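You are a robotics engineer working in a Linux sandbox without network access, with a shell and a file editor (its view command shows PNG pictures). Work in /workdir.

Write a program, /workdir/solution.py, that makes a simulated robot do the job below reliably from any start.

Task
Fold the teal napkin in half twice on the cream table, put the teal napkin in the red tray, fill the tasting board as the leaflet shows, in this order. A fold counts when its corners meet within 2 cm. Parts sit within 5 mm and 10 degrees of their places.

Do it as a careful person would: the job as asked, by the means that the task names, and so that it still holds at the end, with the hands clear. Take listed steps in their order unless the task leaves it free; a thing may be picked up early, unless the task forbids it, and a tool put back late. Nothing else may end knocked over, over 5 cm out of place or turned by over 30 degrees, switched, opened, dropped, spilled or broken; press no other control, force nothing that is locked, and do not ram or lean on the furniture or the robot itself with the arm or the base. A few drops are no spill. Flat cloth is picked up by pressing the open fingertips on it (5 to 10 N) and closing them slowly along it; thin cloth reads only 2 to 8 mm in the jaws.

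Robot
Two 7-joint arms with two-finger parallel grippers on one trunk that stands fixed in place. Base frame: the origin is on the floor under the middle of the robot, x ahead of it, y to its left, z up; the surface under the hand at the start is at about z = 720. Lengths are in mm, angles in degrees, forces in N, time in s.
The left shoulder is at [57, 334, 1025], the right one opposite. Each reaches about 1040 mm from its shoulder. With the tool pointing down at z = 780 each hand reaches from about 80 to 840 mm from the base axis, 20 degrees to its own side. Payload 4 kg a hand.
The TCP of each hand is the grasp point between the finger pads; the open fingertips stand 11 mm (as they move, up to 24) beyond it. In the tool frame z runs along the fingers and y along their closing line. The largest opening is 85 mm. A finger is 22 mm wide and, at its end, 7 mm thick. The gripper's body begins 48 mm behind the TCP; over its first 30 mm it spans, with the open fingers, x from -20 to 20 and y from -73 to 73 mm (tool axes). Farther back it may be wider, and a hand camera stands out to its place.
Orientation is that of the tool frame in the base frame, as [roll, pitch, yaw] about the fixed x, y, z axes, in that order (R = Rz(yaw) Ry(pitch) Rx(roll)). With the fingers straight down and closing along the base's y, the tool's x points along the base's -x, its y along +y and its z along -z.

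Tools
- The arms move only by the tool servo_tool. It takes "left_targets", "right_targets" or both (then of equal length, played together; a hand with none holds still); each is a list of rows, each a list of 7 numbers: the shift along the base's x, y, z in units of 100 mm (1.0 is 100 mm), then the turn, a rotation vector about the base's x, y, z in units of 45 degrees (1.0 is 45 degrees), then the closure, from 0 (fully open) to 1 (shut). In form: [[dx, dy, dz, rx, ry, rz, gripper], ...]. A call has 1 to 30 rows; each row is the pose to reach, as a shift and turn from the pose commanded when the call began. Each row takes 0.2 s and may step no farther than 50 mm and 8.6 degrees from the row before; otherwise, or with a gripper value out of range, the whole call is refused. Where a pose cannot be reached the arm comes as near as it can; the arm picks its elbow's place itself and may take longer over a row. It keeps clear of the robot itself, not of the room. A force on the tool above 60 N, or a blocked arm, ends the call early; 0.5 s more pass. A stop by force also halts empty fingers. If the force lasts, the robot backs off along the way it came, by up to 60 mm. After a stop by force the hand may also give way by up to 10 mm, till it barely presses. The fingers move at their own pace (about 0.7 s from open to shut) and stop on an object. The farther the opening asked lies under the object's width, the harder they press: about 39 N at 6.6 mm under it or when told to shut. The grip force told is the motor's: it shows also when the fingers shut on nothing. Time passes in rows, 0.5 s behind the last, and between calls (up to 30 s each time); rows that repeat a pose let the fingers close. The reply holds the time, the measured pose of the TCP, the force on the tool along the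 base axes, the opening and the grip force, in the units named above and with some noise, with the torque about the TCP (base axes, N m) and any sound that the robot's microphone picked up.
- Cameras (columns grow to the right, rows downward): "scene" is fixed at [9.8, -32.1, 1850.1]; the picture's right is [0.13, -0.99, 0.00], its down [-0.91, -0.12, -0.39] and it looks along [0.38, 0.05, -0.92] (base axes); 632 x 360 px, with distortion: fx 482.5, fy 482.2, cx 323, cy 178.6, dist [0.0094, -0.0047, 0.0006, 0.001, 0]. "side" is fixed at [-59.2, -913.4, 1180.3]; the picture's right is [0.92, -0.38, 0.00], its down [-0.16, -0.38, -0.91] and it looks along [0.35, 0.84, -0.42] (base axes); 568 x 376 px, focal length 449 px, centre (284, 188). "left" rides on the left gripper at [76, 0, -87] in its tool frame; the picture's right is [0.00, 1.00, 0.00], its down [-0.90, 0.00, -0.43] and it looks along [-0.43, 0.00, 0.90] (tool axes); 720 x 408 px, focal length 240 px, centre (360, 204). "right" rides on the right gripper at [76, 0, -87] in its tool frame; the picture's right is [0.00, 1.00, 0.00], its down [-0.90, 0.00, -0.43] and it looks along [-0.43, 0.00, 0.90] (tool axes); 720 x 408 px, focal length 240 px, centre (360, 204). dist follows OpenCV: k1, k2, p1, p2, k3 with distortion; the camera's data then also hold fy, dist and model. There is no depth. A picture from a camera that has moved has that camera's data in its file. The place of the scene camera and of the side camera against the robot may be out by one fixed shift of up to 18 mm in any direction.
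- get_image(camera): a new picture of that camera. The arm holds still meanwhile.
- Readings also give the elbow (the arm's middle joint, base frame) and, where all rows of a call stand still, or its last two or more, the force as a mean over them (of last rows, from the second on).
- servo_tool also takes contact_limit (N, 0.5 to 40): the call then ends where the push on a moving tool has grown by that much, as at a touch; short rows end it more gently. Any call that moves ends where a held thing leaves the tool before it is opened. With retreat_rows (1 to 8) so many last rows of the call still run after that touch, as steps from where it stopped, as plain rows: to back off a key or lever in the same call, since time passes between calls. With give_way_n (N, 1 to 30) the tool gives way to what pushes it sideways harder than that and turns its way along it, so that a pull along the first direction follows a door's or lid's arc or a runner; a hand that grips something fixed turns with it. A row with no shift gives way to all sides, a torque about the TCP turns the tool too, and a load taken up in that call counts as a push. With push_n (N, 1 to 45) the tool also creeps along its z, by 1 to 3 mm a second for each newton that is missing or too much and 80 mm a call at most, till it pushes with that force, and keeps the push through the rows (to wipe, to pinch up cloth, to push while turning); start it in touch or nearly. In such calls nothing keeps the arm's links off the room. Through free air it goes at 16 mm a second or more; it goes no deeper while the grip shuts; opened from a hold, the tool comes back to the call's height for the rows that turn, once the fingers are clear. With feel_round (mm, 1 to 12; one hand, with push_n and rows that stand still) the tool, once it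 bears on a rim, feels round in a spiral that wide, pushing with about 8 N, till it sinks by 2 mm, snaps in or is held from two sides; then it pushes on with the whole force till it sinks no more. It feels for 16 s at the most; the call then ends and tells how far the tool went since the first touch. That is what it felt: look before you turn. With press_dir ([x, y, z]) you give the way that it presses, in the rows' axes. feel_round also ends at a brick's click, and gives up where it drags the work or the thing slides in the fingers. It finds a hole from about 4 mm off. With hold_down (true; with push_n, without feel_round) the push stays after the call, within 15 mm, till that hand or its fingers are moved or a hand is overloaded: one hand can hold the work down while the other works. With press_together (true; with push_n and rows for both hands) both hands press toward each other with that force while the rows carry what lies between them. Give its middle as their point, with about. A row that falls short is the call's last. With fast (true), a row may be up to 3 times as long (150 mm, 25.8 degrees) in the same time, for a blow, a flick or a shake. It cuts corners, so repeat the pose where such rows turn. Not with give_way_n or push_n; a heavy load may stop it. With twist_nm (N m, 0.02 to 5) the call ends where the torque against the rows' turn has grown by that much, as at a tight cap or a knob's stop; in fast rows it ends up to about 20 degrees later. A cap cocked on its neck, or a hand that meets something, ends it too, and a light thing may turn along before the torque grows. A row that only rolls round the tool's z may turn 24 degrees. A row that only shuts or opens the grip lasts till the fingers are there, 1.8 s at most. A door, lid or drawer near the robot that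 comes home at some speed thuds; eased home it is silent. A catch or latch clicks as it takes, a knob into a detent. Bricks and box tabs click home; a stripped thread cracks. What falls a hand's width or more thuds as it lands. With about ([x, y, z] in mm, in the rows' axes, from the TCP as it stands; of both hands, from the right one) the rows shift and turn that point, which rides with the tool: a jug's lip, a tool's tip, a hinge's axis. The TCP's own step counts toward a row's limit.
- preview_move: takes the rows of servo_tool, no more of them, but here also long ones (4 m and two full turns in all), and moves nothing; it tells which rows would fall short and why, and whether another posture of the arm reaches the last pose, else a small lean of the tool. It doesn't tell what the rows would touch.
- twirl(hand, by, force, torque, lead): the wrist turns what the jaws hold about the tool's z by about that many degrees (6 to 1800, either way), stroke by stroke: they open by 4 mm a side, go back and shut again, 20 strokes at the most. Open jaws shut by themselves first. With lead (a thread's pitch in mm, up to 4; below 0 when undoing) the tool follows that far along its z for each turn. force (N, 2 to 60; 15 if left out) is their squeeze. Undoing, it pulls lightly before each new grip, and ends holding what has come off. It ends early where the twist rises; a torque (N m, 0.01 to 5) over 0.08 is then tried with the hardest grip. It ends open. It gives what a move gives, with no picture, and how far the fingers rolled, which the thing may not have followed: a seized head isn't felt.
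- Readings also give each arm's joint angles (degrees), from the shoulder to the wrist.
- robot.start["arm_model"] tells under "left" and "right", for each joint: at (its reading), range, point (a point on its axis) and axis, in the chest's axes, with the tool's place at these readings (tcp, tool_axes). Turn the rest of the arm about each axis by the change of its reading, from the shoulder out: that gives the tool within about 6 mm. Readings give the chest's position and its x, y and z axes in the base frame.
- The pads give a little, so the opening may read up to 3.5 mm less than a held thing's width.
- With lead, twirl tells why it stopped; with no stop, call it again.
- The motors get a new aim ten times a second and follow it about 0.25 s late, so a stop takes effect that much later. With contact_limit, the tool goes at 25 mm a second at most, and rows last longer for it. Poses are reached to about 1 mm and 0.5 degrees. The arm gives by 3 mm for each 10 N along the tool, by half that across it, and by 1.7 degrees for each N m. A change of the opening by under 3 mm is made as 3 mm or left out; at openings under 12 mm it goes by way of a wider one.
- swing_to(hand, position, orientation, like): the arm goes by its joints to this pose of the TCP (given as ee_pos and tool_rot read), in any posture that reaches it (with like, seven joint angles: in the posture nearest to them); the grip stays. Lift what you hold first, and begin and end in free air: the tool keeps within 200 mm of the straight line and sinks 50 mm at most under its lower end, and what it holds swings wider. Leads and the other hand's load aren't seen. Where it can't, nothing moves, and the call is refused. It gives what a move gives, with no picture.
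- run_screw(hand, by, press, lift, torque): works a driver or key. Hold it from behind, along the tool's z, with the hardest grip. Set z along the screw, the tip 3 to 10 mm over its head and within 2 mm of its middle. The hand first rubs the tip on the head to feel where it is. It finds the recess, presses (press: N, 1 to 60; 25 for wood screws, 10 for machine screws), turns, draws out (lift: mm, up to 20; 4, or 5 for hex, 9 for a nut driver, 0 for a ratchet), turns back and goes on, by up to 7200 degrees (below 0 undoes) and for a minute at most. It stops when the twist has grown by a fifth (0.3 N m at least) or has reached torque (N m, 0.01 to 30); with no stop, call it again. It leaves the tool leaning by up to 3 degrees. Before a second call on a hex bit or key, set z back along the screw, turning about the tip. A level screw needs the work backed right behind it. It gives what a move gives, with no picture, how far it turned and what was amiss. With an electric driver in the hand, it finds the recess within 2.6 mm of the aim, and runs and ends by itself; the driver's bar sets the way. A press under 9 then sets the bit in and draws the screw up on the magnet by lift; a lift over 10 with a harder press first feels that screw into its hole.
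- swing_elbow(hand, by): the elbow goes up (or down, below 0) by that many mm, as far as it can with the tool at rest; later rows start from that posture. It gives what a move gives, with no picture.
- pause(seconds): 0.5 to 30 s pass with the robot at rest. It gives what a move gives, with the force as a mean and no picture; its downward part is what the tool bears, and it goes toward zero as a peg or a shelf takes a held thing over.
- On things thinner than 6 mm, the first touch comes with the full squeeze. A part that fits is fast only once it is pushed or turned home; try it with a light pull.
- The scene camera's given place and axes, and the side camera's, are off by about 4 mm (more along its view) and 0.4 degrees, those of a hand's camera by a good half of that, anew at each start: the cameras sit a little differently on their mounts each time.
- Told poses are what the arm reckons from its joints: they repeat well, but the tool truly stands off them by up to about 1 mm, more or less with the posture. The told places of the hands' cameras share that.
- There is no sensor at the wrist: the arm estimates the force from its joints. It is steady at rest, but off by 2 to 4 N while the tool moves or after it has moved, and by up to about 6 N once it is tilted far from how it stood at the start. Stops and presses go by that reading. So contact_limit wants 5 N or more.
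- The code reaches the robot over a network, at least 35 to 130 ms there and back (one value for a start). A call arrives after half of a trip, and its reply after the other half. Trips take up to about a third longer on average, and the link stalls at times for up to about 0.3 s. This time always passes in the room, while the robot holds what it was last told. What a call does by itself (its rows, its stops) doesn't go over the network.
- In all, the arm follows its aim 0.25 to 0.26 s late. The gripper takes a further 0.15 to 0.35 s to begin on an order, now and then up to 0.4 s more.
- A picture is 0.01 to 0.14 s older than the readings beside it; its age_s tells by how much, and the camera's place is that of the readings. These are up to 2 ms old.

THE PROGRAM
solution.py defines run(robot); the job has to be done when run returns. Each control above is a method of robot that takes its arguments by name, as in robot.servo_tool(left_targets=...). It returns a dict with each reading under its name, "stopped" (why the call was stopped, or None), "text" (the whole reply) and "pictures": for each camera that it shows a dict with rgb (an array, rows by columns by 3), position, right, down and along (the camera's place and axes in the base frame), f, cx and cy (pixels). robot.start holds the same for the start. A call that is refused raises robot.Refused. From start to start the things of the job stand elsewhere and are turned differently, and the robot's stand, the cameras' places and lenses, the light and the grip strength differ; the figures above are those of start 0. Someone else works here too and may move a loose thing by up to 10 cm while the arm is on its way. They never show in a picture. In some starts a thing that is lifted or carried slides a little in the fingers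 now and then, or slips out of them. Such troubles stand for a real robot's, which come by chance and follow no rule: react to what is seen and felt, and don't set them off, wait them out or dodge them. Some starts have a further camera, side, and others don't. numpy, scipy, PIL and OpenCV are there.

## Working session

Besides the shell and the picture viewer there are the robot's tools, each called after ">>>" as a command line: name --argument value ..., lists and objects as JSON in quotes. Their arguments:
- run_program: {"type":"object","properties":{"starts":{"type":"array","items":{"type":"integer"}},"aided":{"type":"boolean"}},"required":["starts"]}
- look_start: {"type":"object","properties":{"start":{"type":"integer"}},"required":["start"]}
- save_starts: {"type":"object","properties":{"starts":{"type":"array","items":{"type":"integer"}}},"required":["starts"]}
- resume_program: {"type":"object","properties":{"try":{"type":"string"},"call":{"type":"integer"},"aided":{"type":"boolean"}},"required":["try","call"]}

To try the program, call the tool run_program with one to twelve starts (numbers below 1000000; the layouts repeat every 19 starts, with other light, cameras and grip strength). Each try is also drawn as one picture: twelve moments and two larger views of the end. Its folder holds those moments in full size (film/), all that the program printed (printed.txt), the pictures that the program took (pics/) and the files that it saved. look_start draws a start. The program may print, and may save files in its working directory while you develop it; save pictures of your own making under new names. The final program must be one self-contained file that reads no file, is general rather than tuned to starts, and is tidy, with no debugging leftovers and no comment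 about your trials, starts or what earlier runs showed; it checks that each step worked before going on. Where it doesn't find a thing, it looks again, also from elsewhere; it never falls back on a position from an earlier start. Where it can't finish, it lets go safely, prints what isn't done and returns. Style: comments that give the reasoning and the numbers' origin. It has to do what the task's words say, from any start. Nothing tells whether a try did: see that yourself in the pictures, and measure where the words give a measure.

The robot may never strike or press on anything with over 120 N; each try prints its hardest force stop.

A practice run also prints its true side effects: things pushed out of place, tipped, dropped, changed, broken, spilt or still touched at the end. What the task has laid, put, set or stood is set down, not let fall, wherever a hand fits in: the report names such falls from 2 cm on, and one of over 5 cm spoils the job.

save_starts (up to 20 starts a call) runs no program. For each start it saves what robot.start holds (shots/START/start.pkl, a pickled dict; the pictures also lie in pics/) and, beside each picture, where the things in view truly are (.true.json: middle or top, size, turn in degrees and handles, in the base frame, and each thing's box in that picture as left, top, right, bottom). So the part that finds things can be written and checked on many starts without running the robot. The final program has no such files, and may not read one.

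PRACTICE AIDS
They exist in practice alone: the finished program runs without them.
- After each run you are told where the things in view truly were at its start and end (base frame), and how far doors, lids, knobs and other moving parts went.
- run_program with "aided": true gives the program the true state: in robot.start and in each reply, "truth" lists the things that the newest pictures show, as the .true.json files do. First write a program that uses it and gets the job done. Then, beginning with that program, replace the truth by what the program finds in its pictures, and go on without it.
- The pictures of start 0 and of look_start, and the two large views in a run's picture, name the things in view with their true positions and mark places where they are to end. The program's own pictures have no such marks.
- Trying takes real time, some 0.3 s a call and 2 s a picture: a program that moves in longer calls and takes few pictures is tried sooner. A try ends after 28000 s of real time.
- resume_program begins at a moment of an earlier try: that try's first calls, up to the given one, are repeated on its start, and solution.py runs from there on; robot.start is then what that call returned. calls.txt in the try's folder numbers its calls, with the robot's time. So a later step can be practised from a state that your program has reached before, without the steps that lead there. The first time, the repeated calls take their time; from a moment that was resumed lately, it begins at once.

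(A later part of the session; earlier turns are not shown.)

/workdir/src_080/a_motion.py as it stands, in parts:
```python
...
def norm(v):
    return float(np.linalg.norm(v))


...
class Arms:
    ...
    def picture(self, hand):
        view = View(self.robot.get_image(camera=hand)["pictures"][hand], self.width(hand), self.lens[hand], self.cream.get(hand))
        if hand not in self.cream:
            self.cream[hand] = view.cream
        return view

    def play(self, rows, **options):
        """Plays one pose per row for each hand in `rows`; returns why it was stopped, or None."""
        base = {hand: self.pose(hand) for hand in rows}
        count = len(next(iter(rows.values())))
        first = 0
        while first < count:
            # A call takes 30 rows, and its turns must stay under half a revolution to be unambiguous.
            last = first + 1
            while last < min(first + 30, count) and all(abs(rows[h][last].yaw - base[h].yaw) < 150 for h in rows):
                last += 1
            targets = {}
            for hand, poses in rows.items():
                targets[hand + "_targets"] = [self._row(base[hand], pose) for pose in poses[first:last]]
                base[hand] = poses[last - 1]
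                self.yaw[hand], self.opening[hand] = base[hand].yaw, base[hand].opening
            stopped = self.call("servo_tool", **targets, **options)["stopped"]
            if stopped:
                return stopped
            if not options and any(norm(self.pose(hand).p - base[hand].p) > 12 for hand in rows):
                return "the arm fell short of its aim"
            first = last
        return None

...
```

>>> run_program --starts '[3886,3887,3888,3889,3890,3891,3892,3893,3894,3895,3896,3897]'

```text
start 3886: the program ran to its end; ended at 1494 s after 666 calls; force stops 0; side effects: none; picture: runs/080_start3886/film.png
truly, at the start (base frame, mm): teal napkin middle [588.0, -137.0, 740.0], its own corners [[598.0, -18.0, 721.0], [652.0, -113.0, 721.0], [630.0, -250.0, 741.0], [494.0, -143.0, 721.0]], 24% lying open; cream table top [655.0, -50.0, 720.0], turned -90.0 degrees; red tray top [741.0, -284.0, 724.0], turned -93.0 degrees; vanilla taster middle [618.0, 370.0, 750.0], turned -86.0 degrees; wafer roll middle [659.0, 299.0, 762.0], turned -85.0 degrees; gelato spoon middle [669.0, 179.0, 771.0], turned -85.0 degrees; strawberry taster middle [494.0, 73.0, 750.0], turned -112.0 degrees; wafer roll middle [662.0, 259.0, 762.0], turned -85.0 degrees; gelato spoon middle [672.0, 139.0, 771.0], turned -85.0 degrees; chocolate taster middle [573.0, 85.0, 750.0], turned 101.0 degrees; wafer roll middle [666.0, 219.0, 762.0], turned -85.0 degrees; gelato spoon middle [676.0, 99.0, 771.0], turned -85.0 degrees; table number middle [679.0, 59.0, 771.0], turned -85.0 degrees; tasting board middle [480.0, 275.0, 730.0], turned -90.0 degrees; garnish rack middle [669.0, 179.0, 734.0], turned -85.0 degrees; tasting leaflet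 middle [833.0, 371.0, 853.0], turned -90.0 degrees
truly, at the end (base frame, mm): teal napkin middle [746.0, -280.0, 727.0], its own corners [[816.0, -205.0, 725.0], [821.0, -213.0, 733.0], [827.0, -212.0, 733.0], [826.0, -211.0, 732.0]], 26% lying open; cream table top [655.0, -50.0, 720.0], turned -90.0 degrees; red tray top [742.0, -283.0, 724.0], turned -93.0 degrees; vanilla taster middle [472.0, 362.0, 756.0], turned -116.0 degrees; wafer roll middle [472.0, 201.0, 797.0], turned -89.0 degrees; gelato spoon middle [507.0, 169.0, 770.0], turned -90.0 degrees; strawberry taster middle [472.0, 282.0, 756.0], turned -108.0 degrees; wafer roll middle [472.0, 281.0, 797.0], turned -91.0 degrees; gelato spoon middle [511.0, 248.0, 770.0], turned -90.0 degrees; chocolate taster middle [472.0, 202.0, 756.0], turned 98.0 degrees; wafer roll middle [472.0, 362.0, 797.0], turned -89.0 degrees; gelato spoon middle [511.0, 328.0, 770.0], turned -90.0 degrees; table number middle [511.0, 382.0, 770.0], turned -90.0 degrees; tasting board middle [481.0, 274.0, 730.0], turned -90.0 degrees
74 s: finished finding the things and making room for the job
74 s: finished clearing the table
480 s: the corners of the second fold do not meet
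549 s: the first grip was not on one corner alone
600 s: the first grip was not on one corner alone
1130 s: finished folding the napkin
1221 s: finished putting the napkin in the tray
1237 s: finished putting the tray back
1309 s: the chocolate was not where it had been
1490 s: finished filling the board
1494 s: finished clearing the left hand
1494 s: finished clearing the right hand
The job is done.

start 3887: the program ran to its end; ended at 2441 s after 1056 calls; force stops 0; side effects: none; picture: runs/080_start3887/film.png
truly, at the start (base frame, mm): teal napkin middle [522.0, -92.0, 739.0], its own corners [[496.0, 5.0, 721.0], [572.0, -63.0, 721.0], [594.0, -140.0, 736.0], [468.0, -116.0, 721.0]], 21% lying open; cream table top [605.0, -50.0, 720.0], turned -90.0 degrees; red tray top [601.0, -329.0, 724.0], turned -79.0 degrees; vanilla taster middle [541.0, 295.0, 750.0], turned -118.0 degrees; wafer roll middle [657.0, 334.0, 762.0], turned -99.0 degrees; gelato spoon middle [637.0, 216.0, 771.0], turned -99.0 degrees; strawberry taster middle [506.0, 104.0, 750.0], turned -111.0 degrees; wafer roll middle [650.0, 295.0, 762.0], turned -99.0 degrees; gelato spoon middle [631.0, 177.0, 771.0], turned -99.0 degrees; chocolate taster middle [577.0, 471.0, 750.0], turned -80.0 degrees; wafer roll middle [644.0, 255.0, 762.0], turned -99.0 degrees; gelato spoon middle [624.0, 137.0, 771.0], turned -99.0 degrees; table number middle [618.0, 98.0, 771.0], turned -99.0 degrees; tasting board middle [430.0, 275.0, 730.0], turned -90.0 degrees; garnish rack middle [637.0, 216.0, 734.0], turned -99.0 degrees; tasting leaflet middle [799.0, 360.0, 853.0], turned -90.0 degrees
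truly, at the end (base frame, mm): teal napkin middle [606.0, -326.0, 726.0], its own corners [[660.0, -242.0, 736.0], [663.0, -237.0, 725.0], [663.0, -236.0, 728.0], [657.0, -256.0, 733.0]], 26% lying open; cream table top [605.0, -50.0, 720.0], turned -90.0 degrees; red tray top [603.0, -329.0, 724.0], turned -79.0 degrees; vanilla taster middle [422.0, 361.0, 756.0], turned -152.0 degrees; wafer roll middle [421.0, 201.0, 797.0], turned -83.0 degrees; gelato spoon middle [459.0, 166.0, 770.0], turned -90.0 degrees; strawberry taster middle [421.0, 281.0, 756.0], turned -115.0 degrees; wafer roll middle [421.0, 281.0, 797.0], turned -89.0 degrees; gelato spoon middle [461.0, 250.0, 770.0], turned -90.0 degrees; chocolate taster middle [421.0, 201.0, 756.0], turned -84.0 degrees; wafer roll middle [421.0, 361.0, 797.0], turned -90.0 degrees; gelato spoon middle [459.0, 327.0, 770.0], turned -90.0 degrees; table number middle [460.0, 380.0, 770.0], turned -90.0 degrees; tasting board middle [429.0, 273.0, 730.0], turned -90.0 degrees; red tray middle [603.0, -329.0, 730.0], turned -79.0 degrees; garnish rack middle [638.0, 216.0, 734.0], turned -100.0 degrees
67 s: finished finding the things and making room for the job
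67 s: finished clearing the table
496 s: the corners of the second fold do not meet
557 s: the first grip was not on one corner alone
611 s: the first grip was not on one corner alone
665 s: the first grip was not on one corner alone
1262 s: the corners of the second fold do not meet
1296 s: the first grip was not on one corner alone
1390 s: no second corner shows
1442 s: the first grip was not on one corner alone
1524 s: the fingers shut on no cloth
1575 s: the first grip was not on one corner alone
2138 s: finished folding the napkin
2202 s: finished putting the napkin in the tray
2218 s: finished putting the tray back
2438 s: finished filling the board
2441 s: finished clearing the left hand
2441 s: finished clearing the right hand
The job is done.

start 3888: the program ran to its end; ended at 1187 s after 545 calls; force stops 0; side effects: none; picture: runs/080_start3888/film.png
truly, at the start (base frame, mm): teal napkin middle [441.0, 6.0, 739.0], its own corners [[462.0, 109.0, 721.0], [499.0, -1.0, 721.0], [499.0, -73.0, 721.0], [361.0, -4.0, 721.0]], 22% lying open; cream table top [505.0, 0.0, 720.0], turned -90.0 degrees; red tray top [534.0, -298.0, 724.0], turned -87.0 degrees; vanilla taster middle [425.0, 345.0, 750.0], turned -78.0 degrees; wafer roll middle [535.0, 415.0, 762.0], turned -85.0 degrees; gelato spoon middle [544.0, 296.0, 771.0], turned -85.0 degrees; strawberry taster middle [442.0, 240.0, 750.0], turned 10.0 degrees; wafer roll middle [538.0, 376.0, 762.0], turned -85.0 degrees; gelato spoon middle [547.0, 256.0, 771.0], turned -85.0 degrees; chocolate taster middle [433.0, 520.0, 750.0], turned -49.0 degrees; wafer roll middle [541.0, 336.0, 762.0], turned -85.0 degrees; gelato spoon middle [550.0, 216.0, 771.0], turned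 -85.0 degrees; table number middle [554.0, 176.0, 771.0], turned -85.0 degrees; tasting leaflet middle [695.0, 423.0, 853.0], turned -90.0 degrees; red tray middle [534.0, -298.0, 730.0], turned -87.0 degrees; garnish rack middle [544.0, 296.0, 734.0], turned -85.0 degrees
truly, at the end (base frame, mm): teal napkin middle [528.0, -305.0, 726.0], its own corners [[450.0, -247.0, 731.0], [442.0, -242.0, 725.0], [442.0, -238.0, 728.0], [447.0, -241.0, 733.0]], 27% lying open; cream table top [505.0, 0.0, 720.0], turned -90.0 degrees; red tray top [533.0, -299.0, 724.0], turned -87.0 degrees; vanilla taster middle [323.0, 412.0, 756.0], turned -34.0 degrees; wafer roll middle [322.0, 252.0, 797.0], turned -91.0 degrees; gelato spoon middle [360.0, 217.0, 770.0], turned -90.0 degrees; strawberry taster middle [322.0, 332.0, 756.0], turned -75.0 degrees; wafer roll middle [321.0, 332.0, 797.0], turned -90.0 degrees; gelato spoon middle [358.0, 301.0, 770.0], turned -90.0 degrees; chocolate taster middle [322.0, 252.0, 756.0], turned -53.0 degrees; wafer roll middle [322.0, 412.0, 797.0], turned -90.0 degrees; gelato spoon middle [361.0, 375.0, 770.0], turned -90.0 degrees; table number middle [360.0, 432.0, 770.0], turned -90.0 degrees; tasting board middle [330.0, 324.0, 730.0], turned -90.0 degrees; garnish rack middle [545.0, 296.0, 734.0], turned -85.0 degrees; red tray middle [533.0, -299.0, 730.0], turned -87.0 degrees
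77 s: finished finding the things and making room for the job
77 s: finished clearing the table
421 s: the corners of the first fold do not meet
888 s: finished folding the napkin
937 s: finished putting the napkin in the tray
956 s: finished putting the tray back
1185 s: finished filling the board
1187 s: finished clearing the left hand
1187 s: finished clearing the right hand
The job is done.

start 3889: the program ran to its end; ended at 1940 s after 821 calls; force stops 0; side effects: none; picture: runs/080_start3889/film.png
truly, at the start (base frame, mm): teal napkin middle [453.0, -124.0, 737.0], its own corners [[494.0, -6.0, 721.0], [536.0, -108.0, 721.0], [510.0, -204.0, 721.0], [367.0, -139.0, 721.0]], 28% lying open; cream table top [505.0, -100.0, 720.0], turned -90.0 degrees; red tray top [446.0, -395.0, 724.0], turned -54.0 degrees; vanilla taster middle [441.0, 301.0, 750.0], turned -80.0 degrees; wafer roll middle [557.0, 304.0, 762.0], turned -94.0 degrees; gelato spoon middle [550.0, 184.0, 771.0], turned -94.0 degrees; strawberry taster middle [440.0, 146.0, 750.0], turned -158.0 degrees; wafer roll middle [555.0, 264.0, 762.0], turned -94.0 degrees; gelato spoon middle [547.0, 144.0, 771.0], turned -94.0 degrees; chocolate taster middle [453.0, 36.0, 750.0], turned -125.0 degrees; wafer roll middle [552.0, 224.0, 762.0], turned -94.0 degrees; gelato spoon middle [544.0, 104.0, 771.0], turned -94.0 degrees; table number middle [542.0, 64.0, 771.0], turned -94.0 degrees; garnish rack middle [550.0, 184.0, 734.0], turned -94.0 degrees; tasting leaflet middle [699.0, 310.0, 853.0], turned -90.0 degrees; tasting board middle [330.0, 225.0, 730.0], turned -90.0 degrees
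truly, at the end (base frame, mm): teal napkin middle [459.0, -384.0, 727.0], its own corners [[479.0, -293.0, 732.0], [476.0, -279.0, 725.0], [496.0, -279.0, 726.0], [500.0, -287.0, 733.0]], 28% lying open; cream table top [505.0, -100.0, 720.0], turned -90.0 degrees; red tray top [446.0, -394.0, 724.0], turned -54.0 degrees; vanilla taster middle [322.0, 312.0, 756.0], turned 0.0 degrees; wafer roll middle [322.0, 153.0, 797.0], turned -89.0 degrees; gelato spoon middle [360.0, 118.0, 770.0], turned -90.0 degrees; strawberry taster middle [322.0, 232.0, 756.0], turned -162.0 degrees; wafer roll middle [322.0, 233.0, 797.0], turned -89.0 degrees; gelato spoon middle [361.0, 196.0, 770.0], turned -90.0 degrees; chocolate taster middle [322.0, 152.0, 756.0], turned -133.0 degrees; wafer roll middle [321.0, 312.0, 797.0], turned -83.0 degrees; gelato spoon middle [360.0, 278.0, 770.0], turned -90.0 degrees; table number middle [360.0, 332.0, 770.0], turned -90.0 degrees; tasting board middle [330.0, 224.0, 730.0], turned -90.0 degrees; red tray middle [446.0, -394.0, 730.0], turned -54.0 degrees; garnish rack middle [550.0, 184.0, 734.0], turned -94.0 degrees
75 s: finished finding the things and making room for the job
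97 s: finished clearing the table
613 s: the fingers do not get all layers of the napkin
673 s: the first grip was not on one corner alone
735 s: the first grip was not on one corner alone
906 s: the first grip was not on one corner alone
960 s: the first grip was not on one corner alone
1011 s: the first grip was not on one corner alone
1062 s: the first grip was not on one corner alone
1152 s: the first grip was not on one corner alone
1642 s: the corners of the second fold do not meet
1699 s: finished putting the napkin in the tray
1721 s: finished putting the tray back
1937 s: finished filling the board
1940 s: finished clearing the left hand
1940 s: finished clearing the right hand
Not done: folding the napkin: the corners would not meet

start 3890: the program ran to its end; ended at 877 s after 443 calls; force stops 0; side effects: tf wafer1 broken; picture: runs/080_start3890/film.png
truly, at the start (base frame, mm): teal napkin middle [423.0, -102.0, 739.0], its own corners [[463.0, -1.0, 722.0], [467.0, -107.0, 721.0], [434.0, -214.0, 721.0], [340.0, -65.0, 721.0]], 23% lying open; cream table top [505.0, -100.0, 720.0], turned -90.0 degrees; red tray top [465.0, -477.0, 724.0], turned -106.0 degrees; vanilla taster middle [472.0, 372.0, 750.0], turned -89.0 degrees; wafer roll middle [551.0, 352.0, 762.0], turned -92.0 degrees; gelato spoon middle [547.0, 232.0, 771.0], turned -92.0 degrees; strawberry taster middle [467.0, 100.0, 750.0], turned -32.0 degrees; wafer roll middle [550.0, 312.0, 762.0], turned -92.0 degrees; gelato spoon middle [546.0, 192.0, 771.0], turned -92.0 degrees; chocolate taster middle [441.0, 265.0, 750.0], turned 2.0 degrees; wafer roll middle [549.0, 272.0, 762.0], turned -92.0 degrees; gelato spoon middle [545.0, 152.0, 771.0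], turned -92.0 degrees; table number middle [544.0, 112.0, 771.0], turned -92.0 degrees; tasting leaflet middle [694.0, 302.0, 853.0], turned -90.0 degrees; garnish rack middle [547.0, 232.0, 734.0], turned -92.0 degrees; tasting board middle [330.0, 225.0, 730.0], turned -90.0 degrees
truly, at the end (base frame, mm): teal napkin middle [463.0, -466.0, 727.0], its own corners [[404.0, -375.0, 725.0], [416.0, -379.0, 731.0], [417.0, -373.0, 732.0], [416.0, -374.0, 731.0]], 27% lying open; cream table top [505.0, -100.0, 720.0], turned -90.0 degrees; red tray top [468.0, -475.0, 724.0], turned -107.0 degrees; vanilla taster middle [323.0, 310.0, 756.0], turned -29.0 degrees; wafer roll middle [550.0, 352.0, 762.0], turned -92.0 degrees; gelato spoon middle [362.0, 119.0, 770.0], turned -90.0 degrees; strawberry taster middle [323.0, 229.0, 756.0], turned -43.0 degrees; wafer roll middle [322.0, 149.0, 797.0], turned -90.0 degrees; gelato spoon middle [361.0, 195.0, 770.0], turned -90.0 degrees; chocolate taster middle [322.0, 150.0, 756.0], turned -3.0 degrees; wafer roll middle [323.0, 310.0, 797.0], turned -90.0 degrees; gelato spoon middle [362.0, 275.0, 770.0], turned -90.0 degrees; table number middle [362.0, 329.0, 770.0], turned -90.0 degrees; tasting board middle [331.0, 222.0, 730.0], turned -90.0 degrees; red tray middle [468.0, -475.0, 730.0], turned -107.0 degrees; garnish rack middle [545.0, 232.0, 734.0], turned -92.0 degrees
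77 s: finished finding the things and making room for the job
77 s: finished clearing the table
480 s: finished folding the napkin
527 s: finished putting the napkin in the tray
546 s: finished putting the tray back
663 s: stopped in row 4 (left hand): the held thing left the tool; the commanded pose is now the measured one
695 s: the fingers missed the part
723 s: the fingers missed the part
751 s: the fingers missed the part
763 s: the fingers missed the part
874 s: finished filling the board
877 s: finished clearing the left hand
877 s: finished clearing the right hand
Not done: wafer in strawberry: the fingers missed the part

start 3891: the program ran to its end; ended at 875 s after 416 calls; force stops 0; side effects: none; picture: runs/080_start3891/film.png
truly, at the start (base frame, mm): teal napkin middle [423.0, -144.0, 739.0], its own corners [[463.0, -40.0, 721.0], [467.0, -159.0, 721.0], [450.0, -233.0, 721.0], [359.0, -139.0, 721.0]], 20% lying open; cream table top [505.0, -100.0, 720.0], turned -90.0 degrees; red tray top [582.0, -417.0, 724.0], turned -107.0 degrees; vanilla taster middle [431.0, 245.0, 750.0], turned 162.0 degrees; wafer roll middle [534.0, 290.0, 762.0], turned -91.0 degrees; gelato spoon middle [532.0, 170.0, 771.0], turned -91.0 degrees; strawberry taster middle [381.0, 11.0, 750.0], turned 133.0 degrees; wafer roll middle [534.0, 250.0, 762.0], turned -91.0 degrees; gelato spoon middle [531.0, 130.0, 771.0], turned -91.0 degrees; chocolate taster middle [528.0, 411.0, 750.0], turned 159.0 degrees; wafer roll middle [533.0, 210.0, 762.0], turned -91.0 degrees; gelato spoon middle [531.0, 90.0, 771.0], turned -91.0 degrees; table number middle [530.0, 50.0, 771.0], turned -91.0 degrees; tasting leaflet middle [702.0, 297.0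, 853.0], turned -90.0 degrees; garnish rack middle [532.0, 170.0, 734.0], turned -91.0 degrees; tasting board middle [330.0, 225.0, 730.0], turned -90.0 degrees
truly, at the end (base frame, mm): teal napkin middle [578.0, -421.0, 727.0], its own corners [[517.0, -331.0, 725.0], [529.0, -339.0, 727.0], [540.0, -327.0, 728.0], [528.0, -328.0, 733.0]], 27% lying open; cream table top [505.0, -100.0, 720.0], turned -90.0 degrees; red tray top [579.0, -420.0, 724.0], turned -108.0 degrees; vanilla taster middle [322.0, 312.0, 756.0], turned 151.0 degrees; wafer roll middle [322.0, 153.0, 797.0], turned -91.0 degrees; gelato spoon middle [360.0, 119.0, 770.0], turned -90.0 degrees; strawberry taster middle [322.0, 233.0, 756.0], turned 87.0 degrees; wafer roll middle [321.0, 233.0, 797.0], turned -91.0 degrees; gelato spoon middle [360.0, 198.0, 770.0], turned -90.0 degrees; chocolate taster middle [322.0, 153.0, 756.0], turned 155.0 degrees; wafer roll middle [322.0, 312.0, 797.0], turned -91.0 degrees; gelato spoon middle [360.0, 278.0, 770.0], turned -90.0 degrees; table number middle [360.0, 332.0, 770.0], turned -90.0 degrees; tasting board middle [330.0, 225.0, 730.0], turned -90.0 degrees; garnish rack middle [532.0, 170.0, 734.0], turned -91.0 degrees; red tray middle [579.0, -420.0, 730.0], turned -108.0 degrees
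67 s: finished finding the things and making room for the job
89 s: finished clearing the table
575 s: finished folding the napkin
641 s: finished putting the napkin in the tray
656 s: finished putting the tray back
873 s: finished filling the board
875 s: finished clearing the left hand
875 s: finished clearing the right hand
The job is done.

start 3892: the program ran to its end; ended at 1237 s after 582 calls; force stops 0; side effects: none; picture: runs/080_start3892/film.png
truly, at the start (base frame, mm): teal napkin middle [537.0, -74.0, 740.0], its own corners [[588.0, 44.0, 721.0], [589.0, -83.0, 721.0], [589.0, -176.0, 721.0], [446.0, -34.0, 726.0]], 25% lying open; cream table top [605.0, -100.0, 720.0], turned -90.0 degrees; red tray top [628.0, -392.0, 724.0], turned -68.0 degrees; vanilla taster middle [529.0, 180.0, 750.0], turned -154.0 degrees; wafer roll middle [644.0, 321.0, 762.0], turned -92.0 degrees; gelato spoon middle [640.0, 201.0, 771.0], turned -92.0 degrees; strawberry taster middle [468.0, 424.0, 750.0], turned -81.0 degrees; wafer roll middle [643.0, 281.0, 762.0], turned -92.0 degrees; gelato spoon middle [639.0, 161.0, 771.0], turned -92.0 degrees; chocolate taster middle [554.0, 290.0, 750.0], turned 44.0 degrees; wafer roll middle [641.0, 241.0, 762.0], turned -92.0 degrees; gelato spoon middle [637.0, 121.0, 771.0], turned -92.0 degrees; table number middle [636.0, 81.0, 771.0], turned -92.0 degrees; tasting board middle [430.0, 225.0, 730.0], turned -90.0 degrees; garnish rack middle [640.0, 201.0, 734.0], turned -92.0 degrees; tasting leaflet middle [793.0, 311.0, 853.0], turned -92.0 degrees
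truly, at the end (base frame, mm): teal napkin middle [634.0, -386.0, 728.0], its own corners [[668.0, -284.0, 725.0], [676.0, -292.0, 734.0], [679.0, -293.0, 732.0], [678.0, -293.0, 729.0]], 27% lying open; cream table top [605.0, -100.0, 720.0], turned -90.0 degrees; red tray top [630.0, -390.0, 724.0], turned -68.0 degrees; vanilla taster middle [422.0, 313.0, 756.0], turned -159.0 degrees; wafer roll middle [421.0, 153.0, 797.0], turned -100.0 degrees; gelato spoon middle [461.0, 122.0, 770.0], turned -90.0 degrees; strawberry taster middle [422.0, 233.0, 756.0], turned -80.0 degrees; wafer roll middle [422.0, 234.0, 797.0], turned 167.0 degrees; gelato spoon middle [460.0, 200.0, 770.0], turned -90.0 degrees; chocolate taster middle [422.0, 153.0, 756.0], turned 43.0 degrees; wafer roll middle [422.0, 313.0, 797.0], turned -92.0 degrees; gelato spoon middle [460.0, 280.0, 770.0], turned -90.0 degrees; table number middle [461.0, 333.0, 770.0], turned -90.0 degrees; tasting board middle [430.0, 225.0, 730.0], turned -90.0 degrees; red tray middle [630.0, -390.0, 730.0], turned -68.0 degrees
69 s: finished finding the things and making room for the job
69 s: finished clearing the table
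425 s: the corners of the second fold do not meet
463 s: the first grip was not on one corner alone
894 s: finished folding the napkin
956 s: finished putting the napkin in the tray
980 s: finished putting the tray back
1096 s: stopped in row 11 (left hand): the held thing left the tool; the commanded pose is now the measured one
1234 s: finished filling the board
1237 s: finished clearing the left hand
1237 s: finished clearing the right hand
The job is done.

start 3893: the program ran to its end; ended at 849 s after 431 calls; force stops 0; side effects: none; picture: runs/080_start3893/film.png
truly, at the start (base frame, mm): teal napkin middle [605.0, -165.0, 740.0], its own corners [[636.0, -47.0, 721.0], [671.0, -148.0, 721.0], [661.0, -232.0, 721.0], [495.0, -160.0, 722.0]], 23% lying open; cream table top [655.0, -150.0, 720.0], turned -90.0 degrees; red tray top [627.0, -420.0, 724.0], turned -102.0 degrees; vanilla taster middle [593.0, 199.0, 750.0], turned -117.0 degrees; wafer roll middle [690.0, 302.0, 762.0], turned -86.0 degrees; gelato spoon middle [698.0, 182.0, 771.0], turned -86.0 degrees; strawberry taster middle [601.0, 10.0, 750.0], turned 69.0 degrees; wafer roll middle [693.0, 262.0, 762.0], turned -86.0 degrees; gelato spoon middle [701.0, 142.0, 771.0], turned -86.0 degrees; chocolate taster middle [604.0, 341.0, 750.0], turned -65.0 degrees; wafer roll middle [695.0, 222.0, 762.0], turned -86.0 degrees; gelato spoon middle [704.0, 102.0, 771.0], turned -86.0 degrees; table number middle [707.0, 62.0, 771.0], turned -86.0 degrees; tasting board middle [480.0, 175.0, 730.0], turned -90.0 degrees; garnish rack middle [698.0, 182.0, 734.0], turned -86.0 degrees; tasting leaflet middle [849.0, 259.0, 853.0], turned -91.0 degrees
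truly, at the end (base frame, mm): teal napkin middle [610.0, -434.0, 726.0], its own corners [[537.0, -361.0, 725.0], [537.0, -361.0, 728.0], [537.0, -356.0, 727.0], [539.0, -358.0, 726.0]], 26% lying open; cream table top [655.0, -150.0, 720.0], turned -90.0 degrees; red tray top [625.0, -422.0, 724.0], turned -102.0 degrees; vanilla taster middle [472.0, 264.0, 756.0], turned -143.0 degrees; wafer roll middle [472.0, 105.0, 797.0], turned -100.0 degrees; gelato spoon middle [510.0, 73.0, 770.0], turned -89.0 degrees; strawberry taster middle [472.0, 185.0, 756.0], turned 41.0 degrees; wafer roll middle [472.0, 185.0, 797.0], turned -89.0 degrees; gelato spoon middle [510.0, 151.0, 770.0], turned -90.0 degrees; chocolate taster middle [472.0, 105.0, 756.0], turned -69.0 degrees; wafer roll middle [472.0, 264.0, 797.0], turned -90.0 degrees; gelato spoon middle [510.0, 231.0, 770.0], turned -90.0 degrees; table number middle [510.0, 285.0, 770.0], turned -90.0 degrees; tasting board middle [480.0, 177.0, 730.0], turned -90.0 degrees; red tray middle [625.0, -422.0, 730.0], turned -102.0 degrees
68 s: finished finding the things and making room for the job
90 s: finished clearing the table
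519 s: finished folding the napkin
569 s: finished putting the napkin in the tray
590 s: finished putting the tray back
751 s: stopped in row 4 (left hand): the held thing left the tool; the commanded pose is now the measured one
845 s: finished filling the board
848 s: finished clearing the left hand
848 s: finished clearing the right hand
The job is done.

start 3894: the program ran to its end; ended at 2051 s after 879 calls; force stops 0; side effects: none; picture: runs/080_start3894/film.png
truly, at the start (base frame, mm): teal napkin middle [452.0, -35.0, 738.0], its own corners [[484.0, 67.0, 721.0], [494.0, -45.0, 721.0], [479.0, -130.0, 721.0], [398.0, -30.0, 721.0]], 23% lying open; cream table top [555.0, -50.0, 720.0], turned -90.0 degrees; red tray top [596.0, -350.0, 724.0], turned -66.0 degrees; vanilla taster middle [418.0, 81.0, 750.0], turned 39.0 degrees; wafer roll middle [587.0, 377.0, 762.0], turned -90.0 degrees; gelato spoon middle [586.0, 257.0, 771.0], turned -90.0 degrees; strawberry taster middle [518.0, 446.0, 750.0], turned 93.0 degrees; wafer roll middle [586.0, 337.0, 762.0], turned -90.0 degrees; gelato spoon middle [585.0, 217.0, 771.0], turned -90.0 degrees; chocolate taster middle [504.0, 366.0, 750.0], turned 1.0 degrees; wafer roll middle [586.0, 297.0, 762.0], turned -90.0 degrees; gelato spoon middle [585.0, 177.0, 771.0], turned -90.0 degrees; table number middle [585.0, 137.0, 771.0], turned -90.0 degrees; garnish rack middle [586.0, 257.0, 734.0], turned -90.0 degrees; tasting leaflet middle [744.0, 374.0, 853.0], turned -90.0 degrees; tasting board middle [380.0, 275.0, 730.0], turned -90.0 degrees
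truly, at the end (base frame, mm): teal napkin middle [602.0, -355.0, 727.0], its own corners [[642.0, -252.0, 725.0], [644.0, -273.0, 730.0], [653.0, -266.0, 731.0], [649.0, -256.0, 731.0]], 27% lying open; cream table top [555.0, -50.0, 720.0], turned -90.0 degrees; red tray top [593.0, -353.0, 724.0], turned -67.0 degrees; vanilla taster middle [372.0, 363.0, 756.0], turned 0.0 degrees; wafer roll middle [371.0, 203.0, 797.0], turned -89.0 degrees; gelato spoon middle [410.0, 169.0, 770.0], turned -90.0 degrees; strawberry taster middle [372.0, 283.0, 756.0], turned 91.0 degrees; wafer roll middle [372.0, 283.0, 797.0], turned -89.0 degrees; gelato spoon middle [410.0, 249.0, 770.0], turned -90.0 degrees; chocolate taster middle [372.0, 203.0, 756.0], turned 4.0 degrees; wafer roll middle [372.0, 363.0, 797.0], turned -90.0 degrees; gelato spoon middle [413.0, 330.0, 770.0], turned -90.0 degrees; table number middle [410.0, 382.0, 770.0], turned -90.0 degrees; tasting board middle [380.0, 275.0, 730.0], turned -90.0 degrees; garnish rack middle [586.0, 257.0, 734.0], turned -90.0 degrees; red tray middle [593.0, -353.0, 730.0], turned -67.0 degrees
67 s: finished finding the things and making room for the job
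67 s: finished clearing the table
486 s: the fingers do not get all layers of the napkin
549 s: the first grip was not on one corner alone
611 s: the first grip was not on one corner alone
1095 s: the corners of the second fold do not meet
1180 s: no second corner shows
1761 s: finished folding the napkin
1812 s: finished putting the napkin in the tray
1829 s: finished putting the tray back
2048 s: finished filling the board
2051 s: finished clearing the left hand
2051 s: finished clearing the right hand
The job is done.

start 3895: the program ran to its end; ended at 801 s after 393 calls; force stops 0; side effects: none; picture: runs/080_start3895/film.png
truly, at the start (base frame, mm): teal napkin middle [493.0, -136.0, 740.0], its own corners [[496.0, -26.0, 721.0], [550.0, -143.0, 739.0], [552.0, -195.0, 721.0], [437.0, -163.0, 721.0]], 21% lying open; cream table top [505.0, -100.0, 720.0], turned -90.0 degrees; red tray top [384.0, -403.0, 724.0], turned -84.0 degrees; vanilla taster middle [428.0, 224.0, 750.0], turned 161.0 degrees; wafer roll middle [557.0, 356.0, 762.0], turned -95.0 degrees; gelato spoon middle [547.0, 237.0, 771.0], turned -95.0 degrees; strawberry taster middle [460.0, 82.0, 750.0], turned -44.0 degrees; wafer roll middle [554.0, 317.0, 762.0], turned -95.0 degrees; gelato spoon middle [543.0, 197.0, 771.0], turned -95.0 degrees; chocolate taster middle [466.0, 393.0, 750.0], turned 99.0 degrees; wafer roll middle [550.0, 277.0, 762.0], turned -95.0 degrees; gelato spoon middle [540.0, 157.0, 771.0], turned -95.0 degrees; table number middle [536.0, 117.0, 771.0], turned -95.0 degrees; tasting leaflet middle [699.0, 310.0, 853.0], turned -90.0 degrees; garnish rack middle [547.0, 237.0, 734.0], turned -95.0 degrees; tasting board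 middle [330.0, 225.0, 730.0], turned -90.0 degrees
truly, at the end (base frame, mm): teal napkin middle [387.0, -398.0, 728.0], its own corners [[448.0, -311.0, 725.0], [447.0, -326.0, 734.0], [459.0, -321.0, 728.0], [457.0, -320.0, 726.0]], 26% lying open; cream table top [505.0, -100.0, 720.0], turned -90.0 degrees; red tray top [379.0, -403.0, 724.0], turned -85.0 degrees; vanilla taster middle [322.0, 312.0, 756.0], turned -144.0 degrees; wafer roll middle [322.0, 152.0, 797.0], turned -91.0 degrees; gelato spoon middle [360.0, 117.0, 770.0], turned -90.0 degrees; strawberry taster middle [322.0, 232.0, 756.0], turned -63.0 degrees; wafer roll middle [322.0, 232.0, 797.0], turned -90.0 degrees; gelato spoon middle [364.0, 200.0, 770.0], turned -90.0 degrees; chocolate taster middle [322.0, 152.0, 756.0], turned 97.0 degrees; wafer roll middle [322.0, 313.0, 797.0], turned -90.0 degrees; gelato spoon middle [362.0, 274.0, 770.0], turned -90.0 degrees; table number middle [360.0, 332.0, 770.0], turned -90.0 degrees; red tray middle [379.0, -403.0, 730.0], turned -85.0 degrees; tasting board middle [330.0, 224.0, 730.0], turned -90.0 degrees; garnish rack middle [543.0, 237.0, 734.0], turned -95.0 degrees
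81 s: finished finding the things and making room for the job
81 s: finished clearing the table
502 s: finished folding the napkin
559 s: finished putting the napkin in the tray
578 s: finished putting the tray back
798 s: finished filling the board
800 s: finished clearing the left hand
800 s: finished clearing the right hand
The job is done.

start 3896: the program ran to its end; ended at 988 s after 484 calls; force stops 0; side effects: none; picture: runs/080_start3896/film.png
truly, at the start (base frame, mm): teal napkin middle [507.0, -193.0, 739.0], its own corners [[541.0, -91.0, 721.0], [561.0, -200.0, 721.0], [555.0, -271.0, 724.0], [454.0, -186.0, 720.0]], 20% lying open; cream table top [655.0, -150.0, 720.0], turned -90.0 degrees; red tray top [736.0, -494.0, 724.0], turned -129.0 degrees; vanilla taster middle [578.0, 171.0, 750.0], turned 170.0 degrees; wafer roll middle [680.0, 295.0, 762.0], turned -90.0 degrees; gelato spoon middle [680.0, 175.0, 771.0], turned -90.0 degrees; strawberry taster middle [688.0, -39.0, 750.0], turned -178.0 degrees; wafer roll middle [680.0, 255.0, 762.0], turned -90.0 degrees; gelato spoon middle [680.0, 135.0, 771.0], turned -90.0 degrees; chocolate taster middle [565.0, -16.0, 750.0], turned -111.0 degrees; wafer roll middle [680.0, 215.0, 762.0], turned -90.0 degrees; gelato spoon middle [680.0, 95.0, 771.0], turned -90.0 degrees; table number middle [680.0, 55.0, 771.0], turned -90.0 degrees; tasting board middle [480.0, 175.0, 730.0], turned -90.0 degrees; garnish rack middle [680.0, 175.0, 734.0], turned -90.0 degrees; tasting leaflet middle [849.0, 207.0, 853.0], turned -89.0 degrees
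truly, at the end (base frame, mm): teal napkin middle [730.0, -502.0, 727.0], its own corners [[704.0, -397.0, 725.0], [712.0, -404.0, 730.0], [713.0, -397.0, 731.0], [712.0, -397.0, 731.0]], 27% lying open; cream table top [655.0, -150.0, 720.0], turned -90.0 degrees; red tray top [738.0, -494.0, 724.0], turned -129.0 degrees; vanilla taster middle [475.0, 263.0, 756.0], turned -142.0 degrees; wafer roll middle [474.0, 103.0, 797.0], turned -90.0 degrees; gelato spoon middle [511.0, 69.0, 770.0], turned -90.0 degrees; strawberry taster middle [474.0, 183.0, 756.0], turned -98.0 degrees; wafer roll middle [474.0, 183.0, 797.0], turned -90.0 degrees; gelato spoon middle [544.0, 200.0, 723.0], turned -9.0 degrees; chocolate taster middle [474.0, 103.0, 756.0], turned -157.0 degrees; wafer roll middle [474.0, 263.0, 797.0], turned -90.0 degrees; gelato spoon middle [508.0, 229.0, 770.0], turned -91.0 degrees; table number middle [512.0, 283.0, 770.0], turned -91.0 degrees; tasting board middle [482.0, 175.0, 730.0], turned -90.0 degrees
72 s: finished finding the things and making room for the job
120 s: finished clearing the table
562 s: finished folding the napkin
635 s: finished putting the napkin in the tray
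651 s: finished putting the tray back
846 s: stopped in row 7 (left hand): the held thing left the tool; the commanded pose is now the measured one
888 s: the fingers missed the part
925 s: the fingers missed the part
962 s: the fingers missed the part
985 s: finished filling the board
988 s: finished clearing the left hand
988 s: finished clearing the right hand
Not done: spoon in hole 3: the fingers missed the part

start 3897: the program ran to its end; ended at 1605 s after 743 calls; force stops 0; side effects: none; picture: runs/080_start3897/film.png
truly, at the start (base frame, mm): teal napkin middle [542.0, -59.0, 744.0], its own corners [[565.0, 52.0, 721.0], [595.0, -68.0, 721.0], [599.0, -140.0, 721.0], [452.0, -46.0, 721.0]], 22% lying open; cream table top [655.0, -50.0, 720.0], turned -90.0 degrees; red tray top [677.0, -361.0, 724.0], turned -80.0 degrees; vanilla taster middle [579.0, 274.0, 750.0], turned -81.0 degrees; wafer roll middle [697.0, 405.0, 762.0], turned -91.0 degrees; gelato spoon middle [695.0, 285.0, 771.0], turned -91.0 degrees; strawberry taster middle [594.0, 84.0, 750.0], turned -123.0 degrees; wafer roll middle [697.0, 365.0, 762.0], turned -91.0 degrees; gelato spoon middle [694.0, 245.0, 771.0], turned -91.0 degrees; chocolate taster middle [579.0, 384.0, 750.0], turned -68.0 degrees; wafer roll middle [696.0, 325.0, 762.0], turned -91.0 degrees; gelato spoon middle [693.0, 205.0, 771.0], turned -91.0 degrees; table number middle [693.0, 165.0, 771.0], turned -91.0 degrees; tasting board middle [480.0, 275.0, 730.0], turned -90.0 degrees; garnish rack middle [695.0, 285.0, 734.0], turned -91.0 degrees; tasting leaflet middle [843.0, 370.0, 853.0], turned -91.0 degrees
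truly, at the end (base frame, mm): teal napkin middle [685.0, -355.0, 726.0], its own corners [[745.0, -270.0, 726.0], [743.0, -271.0, 727.0], [741.0, -268.0, 725.0], [734.0, -286.0, 726.0]], 26% lying open; cream table top [655.0, -50.0, 720.0], turned -90.0 degrees; red tray top [680.0, -360.0, 724.0], turned -80.0 degrees; vanilla taster middle [472.0, 361.0, 756.0], turned -140.0 degrees; wafer roll middle [469.0, 201.0, 797.0], turned -90.0 degrees; gelato spoon middle [507.0, 166.0, 770.0], turned -91.0 degrees; strawberry taster middle [470.0, 281.0, 756.0], turned -125.0 degrees; wafer roll middle [470.0, 281.0, 797.0], turned -89.0 degrees; gelato spoon middle [509.0, 246.0, 770.0], turned -91.0 degrees; chocolate taster middle [470.0, 201.0, 756.0], turned -65.0 degrees; wafer roll middle [471.0, 361.0, 797.0], turned -91.0 degrees; gelato spoon middle [509.0, 327.0, 770.0], turned -91.0 degrees; table number middle [510.0, 381.0, 770.0], turned -91.0 degrees; tasting board middle [479.0, 273.0, 730.0], turned -91.0 degrees
67 s: finished finding the things and making room for the job
90 s: finished clearing the table
455 s: the corners of the second fold do not meet
1247 s: finished folding the napkin
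1310 s: finished putting the napkin in the tray
1326 s: finished putting the tray back
1422 s: stopped in row 5 (left hand): the held thing left the tool; the commanded pose is now the measured one
1602 s: finished filling the board
1605 s: finished clearing the left hand
1605 s: finished clearing the right hand
The job is done.
```

```bash
cd /workdir; cat > cd.py <<'E'
import numpy as np, itertools
C={3886:[[816,-205,725],[821,-213,733],[827,-212,733],[826,-211,732]],
3887:[[660,-242,736],[663,-237,725],[663,-236,728],[657,-256,733]],
3888:[[450,-247,731],[442,-242,725],[442,-238,728],[447,-241,733]],
3889:[[479,-293,732],[476,-279,725],[496,-279,726],[500,-287,733]],
3890:[[404,-375,725],[416,-379,731],[417,-373,732],[416,-374,731]],
3891:[[517,-331,725],[529,-339,727],[540,-327,728],[528,-328,733]],
3892:[[668,-284,725],[676,-292,734],[679,-293,732],[678,-293,729]],
3893:[[537,-361,725],[537,-361,728],[537,-356,727],[539,-358,726]],
3894:[[642,-252,725],[644,-273,730],[653,-266,731],[649,-256,731]],
3895:[[448,-311,725],[447,-326,734],[459,-321,728],[457,-320,726]],
3896:[[704,-397,725],[712,-404,730],[713,-397,731],[712,-397,731]],
3897:[[745,-270,726],[743,-271,727],[741,-268,725],[734,-286,726]]}
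for k,c in C.items():
    c=np.array(c,float); d=lambda i,j,n=3:np.linalg.norm((c[i]-c[j])[:n])
    print(k,'hems',[round(d(i,(i+1)%4),1) for i in range(4)],'diag',round(d(0,2),1),round(d(1,3),1),'max xy %.1f'%max(d(i,j,2) for i,j in itertools.combinations(range(4),2)),'from mean %.1f'%np.linalg.norm(c-c.mean(0),axis=1).max())
E
python3 cd.py; for d in runs/080*; do echo $d $(ls -t $d/pics/* | head -1 | xargs stat -c %y | cut -c12-19) $(stat -c %y $d/printed.txt | cut -c12-19); done; awk '$2>640 && $2<770' runs/080_start3890/calls.txt | paste -sd' ' | sed 's/ s / /g; s/servo_tool/S/g; s/get_image/I/g'; ls runs/080_start3890/pics | grep png | tail -45 | paste -sd' '; awk '$2>835 && $2<970' runs/080_start3896/calls.txt | paste -sd' ' | sed 's/ s / /g; s/servo_tool/S/g; s/get_image/I/g'; ls runs/080_start3896/pics | grep png | tail -35 | paste -sd' '
```

```text
3886 hems [np.float64(12.4), np.float64(6.1), np.float64(1.7), np.float64(13.6)] diag 15.3 5.5 max xy 13.0 from mean 10.1
3887 hems [np.float64(12.4), np.float64(3.2), np.float64(21.5), np.float64(14.6)] diag 10.4 21.5 max xy 20.9 from mean 14.0
3888 hems [np.float64(11.2), np.float64(5.0), np.float64(7.7), np.float64(7.0)] diag 12.4 9.5 max xy 12.0 from mean 7.1
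3889 hems [np.float64(15.9), np.float64(20.0), np.float64(11.4), np.float64(21.9)] diag 22.8 26.5 max xy 25.3 from mean 13.6
3890 hems [np.float64(14.0), np.float64(6.2), np.float64(1.7), np.float64(13.5)] diag 14.9 5.0 max xy 13.2 from mean 10.4
3891 hems [np.float64(14.6), np.float64(16.3), np.float64(13.0), np.float64(13.9)] diag 23.5 12.6 max xy 23.3 from mean 12.3
3892 hems [np.float64(14.5), np.float64(3.7), np.float64(3.2), np.float64(14.0)] diag 15.8 5.5 max xy 14.2 from mean 10.9
3893 hems [np.float64(3.0), np.float64(5.1), np.float64(3.0), np.float64(3.7)] diag 5.4 4.1 max xy 5.0 from mean 3.1
3894 hems [np.float64(21.7), np.float64(11.4), np.float64(10.8), np.float64(10.0)] diag 18.8 17.7 max xy 21.1 from mean 11.8
3895 hems [np.float64(17.5), np.float64(14.3), np.float64(3.0), np.float64(12.8)] diag 15.2 14.1 max xy 15.0 from mean 10.4
3896 hems [np.float64(11.7), np.float64(7.1), np.float64(1.0), np.float64(10.0)] diag 10.8 7.1 max xy 10.6 from mean 7.8
3897 hems [np.float64(2.4), np.float64(4.1), np.float64(19.3), np.float64(19.4)] diag 4.6 17.5 max xy 19.4 from mean 14.0
runs/080_start3886 00:00:00 17:28:27
runs/080_start3887 00:00:00 17:58:07
runs/080_start3888 00:00:00 17:14:53
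runs/080_start3889 00:00:00 17:43:22
runs/080_start3890 00:00:00 16:58:02
runs/080_start3891 00:00:00 17:02:42
runs/080_start3892 00:00:00 17:17:32
runs/080_start3893 00:00:00 17:00:48
runs/080_start3894 00:00:00 17:45:47
runs/080_start3895 00:00:00 16:55:38
runs/080_start3896 00:00:00 17:03:13
runs/080_start3897 00:00:00 17:29:37
282 641.9 S 283 642.0 I 284 644.5 S 285 644.6 I 286 647.0 S 287 648.5 S 288 651.3 S 289 653.3 S 290 654.7 S 291 654.8 I 292 657.0 S 293 657.1 I 294 658.3 S 295 660.3 S 296 662.6 S 297 664.1 S 298 665.5 S 299 668.3 S 300 670.9 swing_to 301 674.6 S 302 674.7 I 303 676.3 S 304 676.4 I 305 680.6 S 306 680.7 I 307 682.3 S 308 682.4 I 309 684.0 S 310 684.3 I 311 687.9 S 312 688.0 I 313 689.2 S 314 691.2 S 315 692.6 S 316 694.0 S 317 695.4 S 318 696.9 S 319 698.3 S 320 702.3 S 321 702.4 I 322 704.0 S 323 704.1 I 324 708.1 S 325 708.2 I 326 709.9 S 327 710.0 I 328 711.9 S 329 712.0 I 330 715.6 S 331 715.7 I 332 716.9 S 333 718.9 S 334 720.3 S 335 721.7 S 336 723.1 S 337 724.9 S 338 726.2 S 339 730.2 S 340 730.3 I 341 731.9 S 342 732.0 I 343 736.2 S 344 736.3 I 345 737.9 S 346 737.9 I 347 739.6 S 348 739.7 I 349 743.3 S 350 743.4 I 351 744.7 S 352 746.7 S 353 748.0 S 354 749.4 S 355 750.8 S 356 752.4 S 357 753.8 S 358 755.0 S 359 755.0 I 360 756.3 S 361 758.3 S 362 759.7 S 363 761.6 S 364 762.9 S 365 764.5 S 366 765.9 S 367 769.9 S
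320_left.png 327_left.png 329_left.png 335_left.png 337_left.png 347_left.png 349_left.png 351_left.png 353_left.png 355_left.png 357_left.png 366_left.png 368_left.png 370_left.png 372_left.png 375_left.png 377_left.png 386_left.png 388_left.png 390_left.png 392_left.png 394_left.png 396_left.png 406_left.png 415_left.png 417_left.png 419_left.png 421_left.png 423_left.png 425_left.png 434_left.png 436_left.png 442_left.png 444_left.png 450_left.png 452_left.png 458_left.png 461_left.png 467_left.png 469_left.png 475_left.png 477_left.png 483_left.png 485_left.png 491_left.png
385 835.9 S 386 836.0 I 387 837.3 S 388 839.3 S 389 840.7 S 390 841.9 S 391 844.4 S 392 844.5 I 393 846.5 S 394 848.1 S 395 849.5 S 396 852.2 S 397 854.4 swing_to 398 858.2 S 399 858.3 I 400 859.7 S 401 859.8 I 402 863.7 S 403 863.8 I 404 865.5 S 405 865.6 I 406 867.4 S 407 867.5 I 408 869.1 S 409 869.2 I 410 871.6 S 411 871.7 I 412 873.5 S 413 873.6 I 414 880.1 S 415 881.2 S 416 883.0 S 417 884.8 S 418 886.4 S 419 887.8 S 420 889.6 S 421 891.0 S 422 894.8 S 423 894.9 I 424 896.3 S 425 896.5 I 426 900.3 S 427 900.5 I 428 902.1 S 429 902.2 I 430 904.0 S 431 904.1 I 432 905.9 S 433 906.0 I 434 908.4 S 435 908.5 I 436 910.4 S 437 910.5 I 438 916.8 S 439 917.8 S 440 919.5 S 441 921.5 S 442 923.2 S 443 924.6 S 444 926.2 S 445 927.6 S 446 931.4 S 447 931.5 I 448 933.2 S 449 933.4 I 450 937.4 S 451 937.5 I 452 939.1 S 453 939.2 I 454 941.1 S 455 941.2 I 456 943.2 S 457 943.3 I 458 945.6 S 459 945.8 I 460 947.6 S 461 947.7 I 462 953.9 S 463 954.9 S 464 956.7 S 465 958.7 S 466 960.3 S 467 961.7 S 468 963.7 S 469 963.8 I 470 965.2 S 471 967.3 S 472 968.7 S 473 969.9 S
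419_left.png 421_left.png 427_left.png 429_left.png 435_left.png 437_left.png 444_left.png 451_left.png 453_left.png 455_left.png 457_left.png 459_left.png 461_left.png 463_left.png 465_left.png 476_left.png 478_left.png 480_left.png 482_left.png 484_left.png 486_left.png 488_left.png 490_left.png 501_left.png 503_left.png 505_left.png 507_left.png 509_left.png 511_left.png 513_left.png 515_left.png 523_left.png 529_left.png 531_left.png 538_left.png
```

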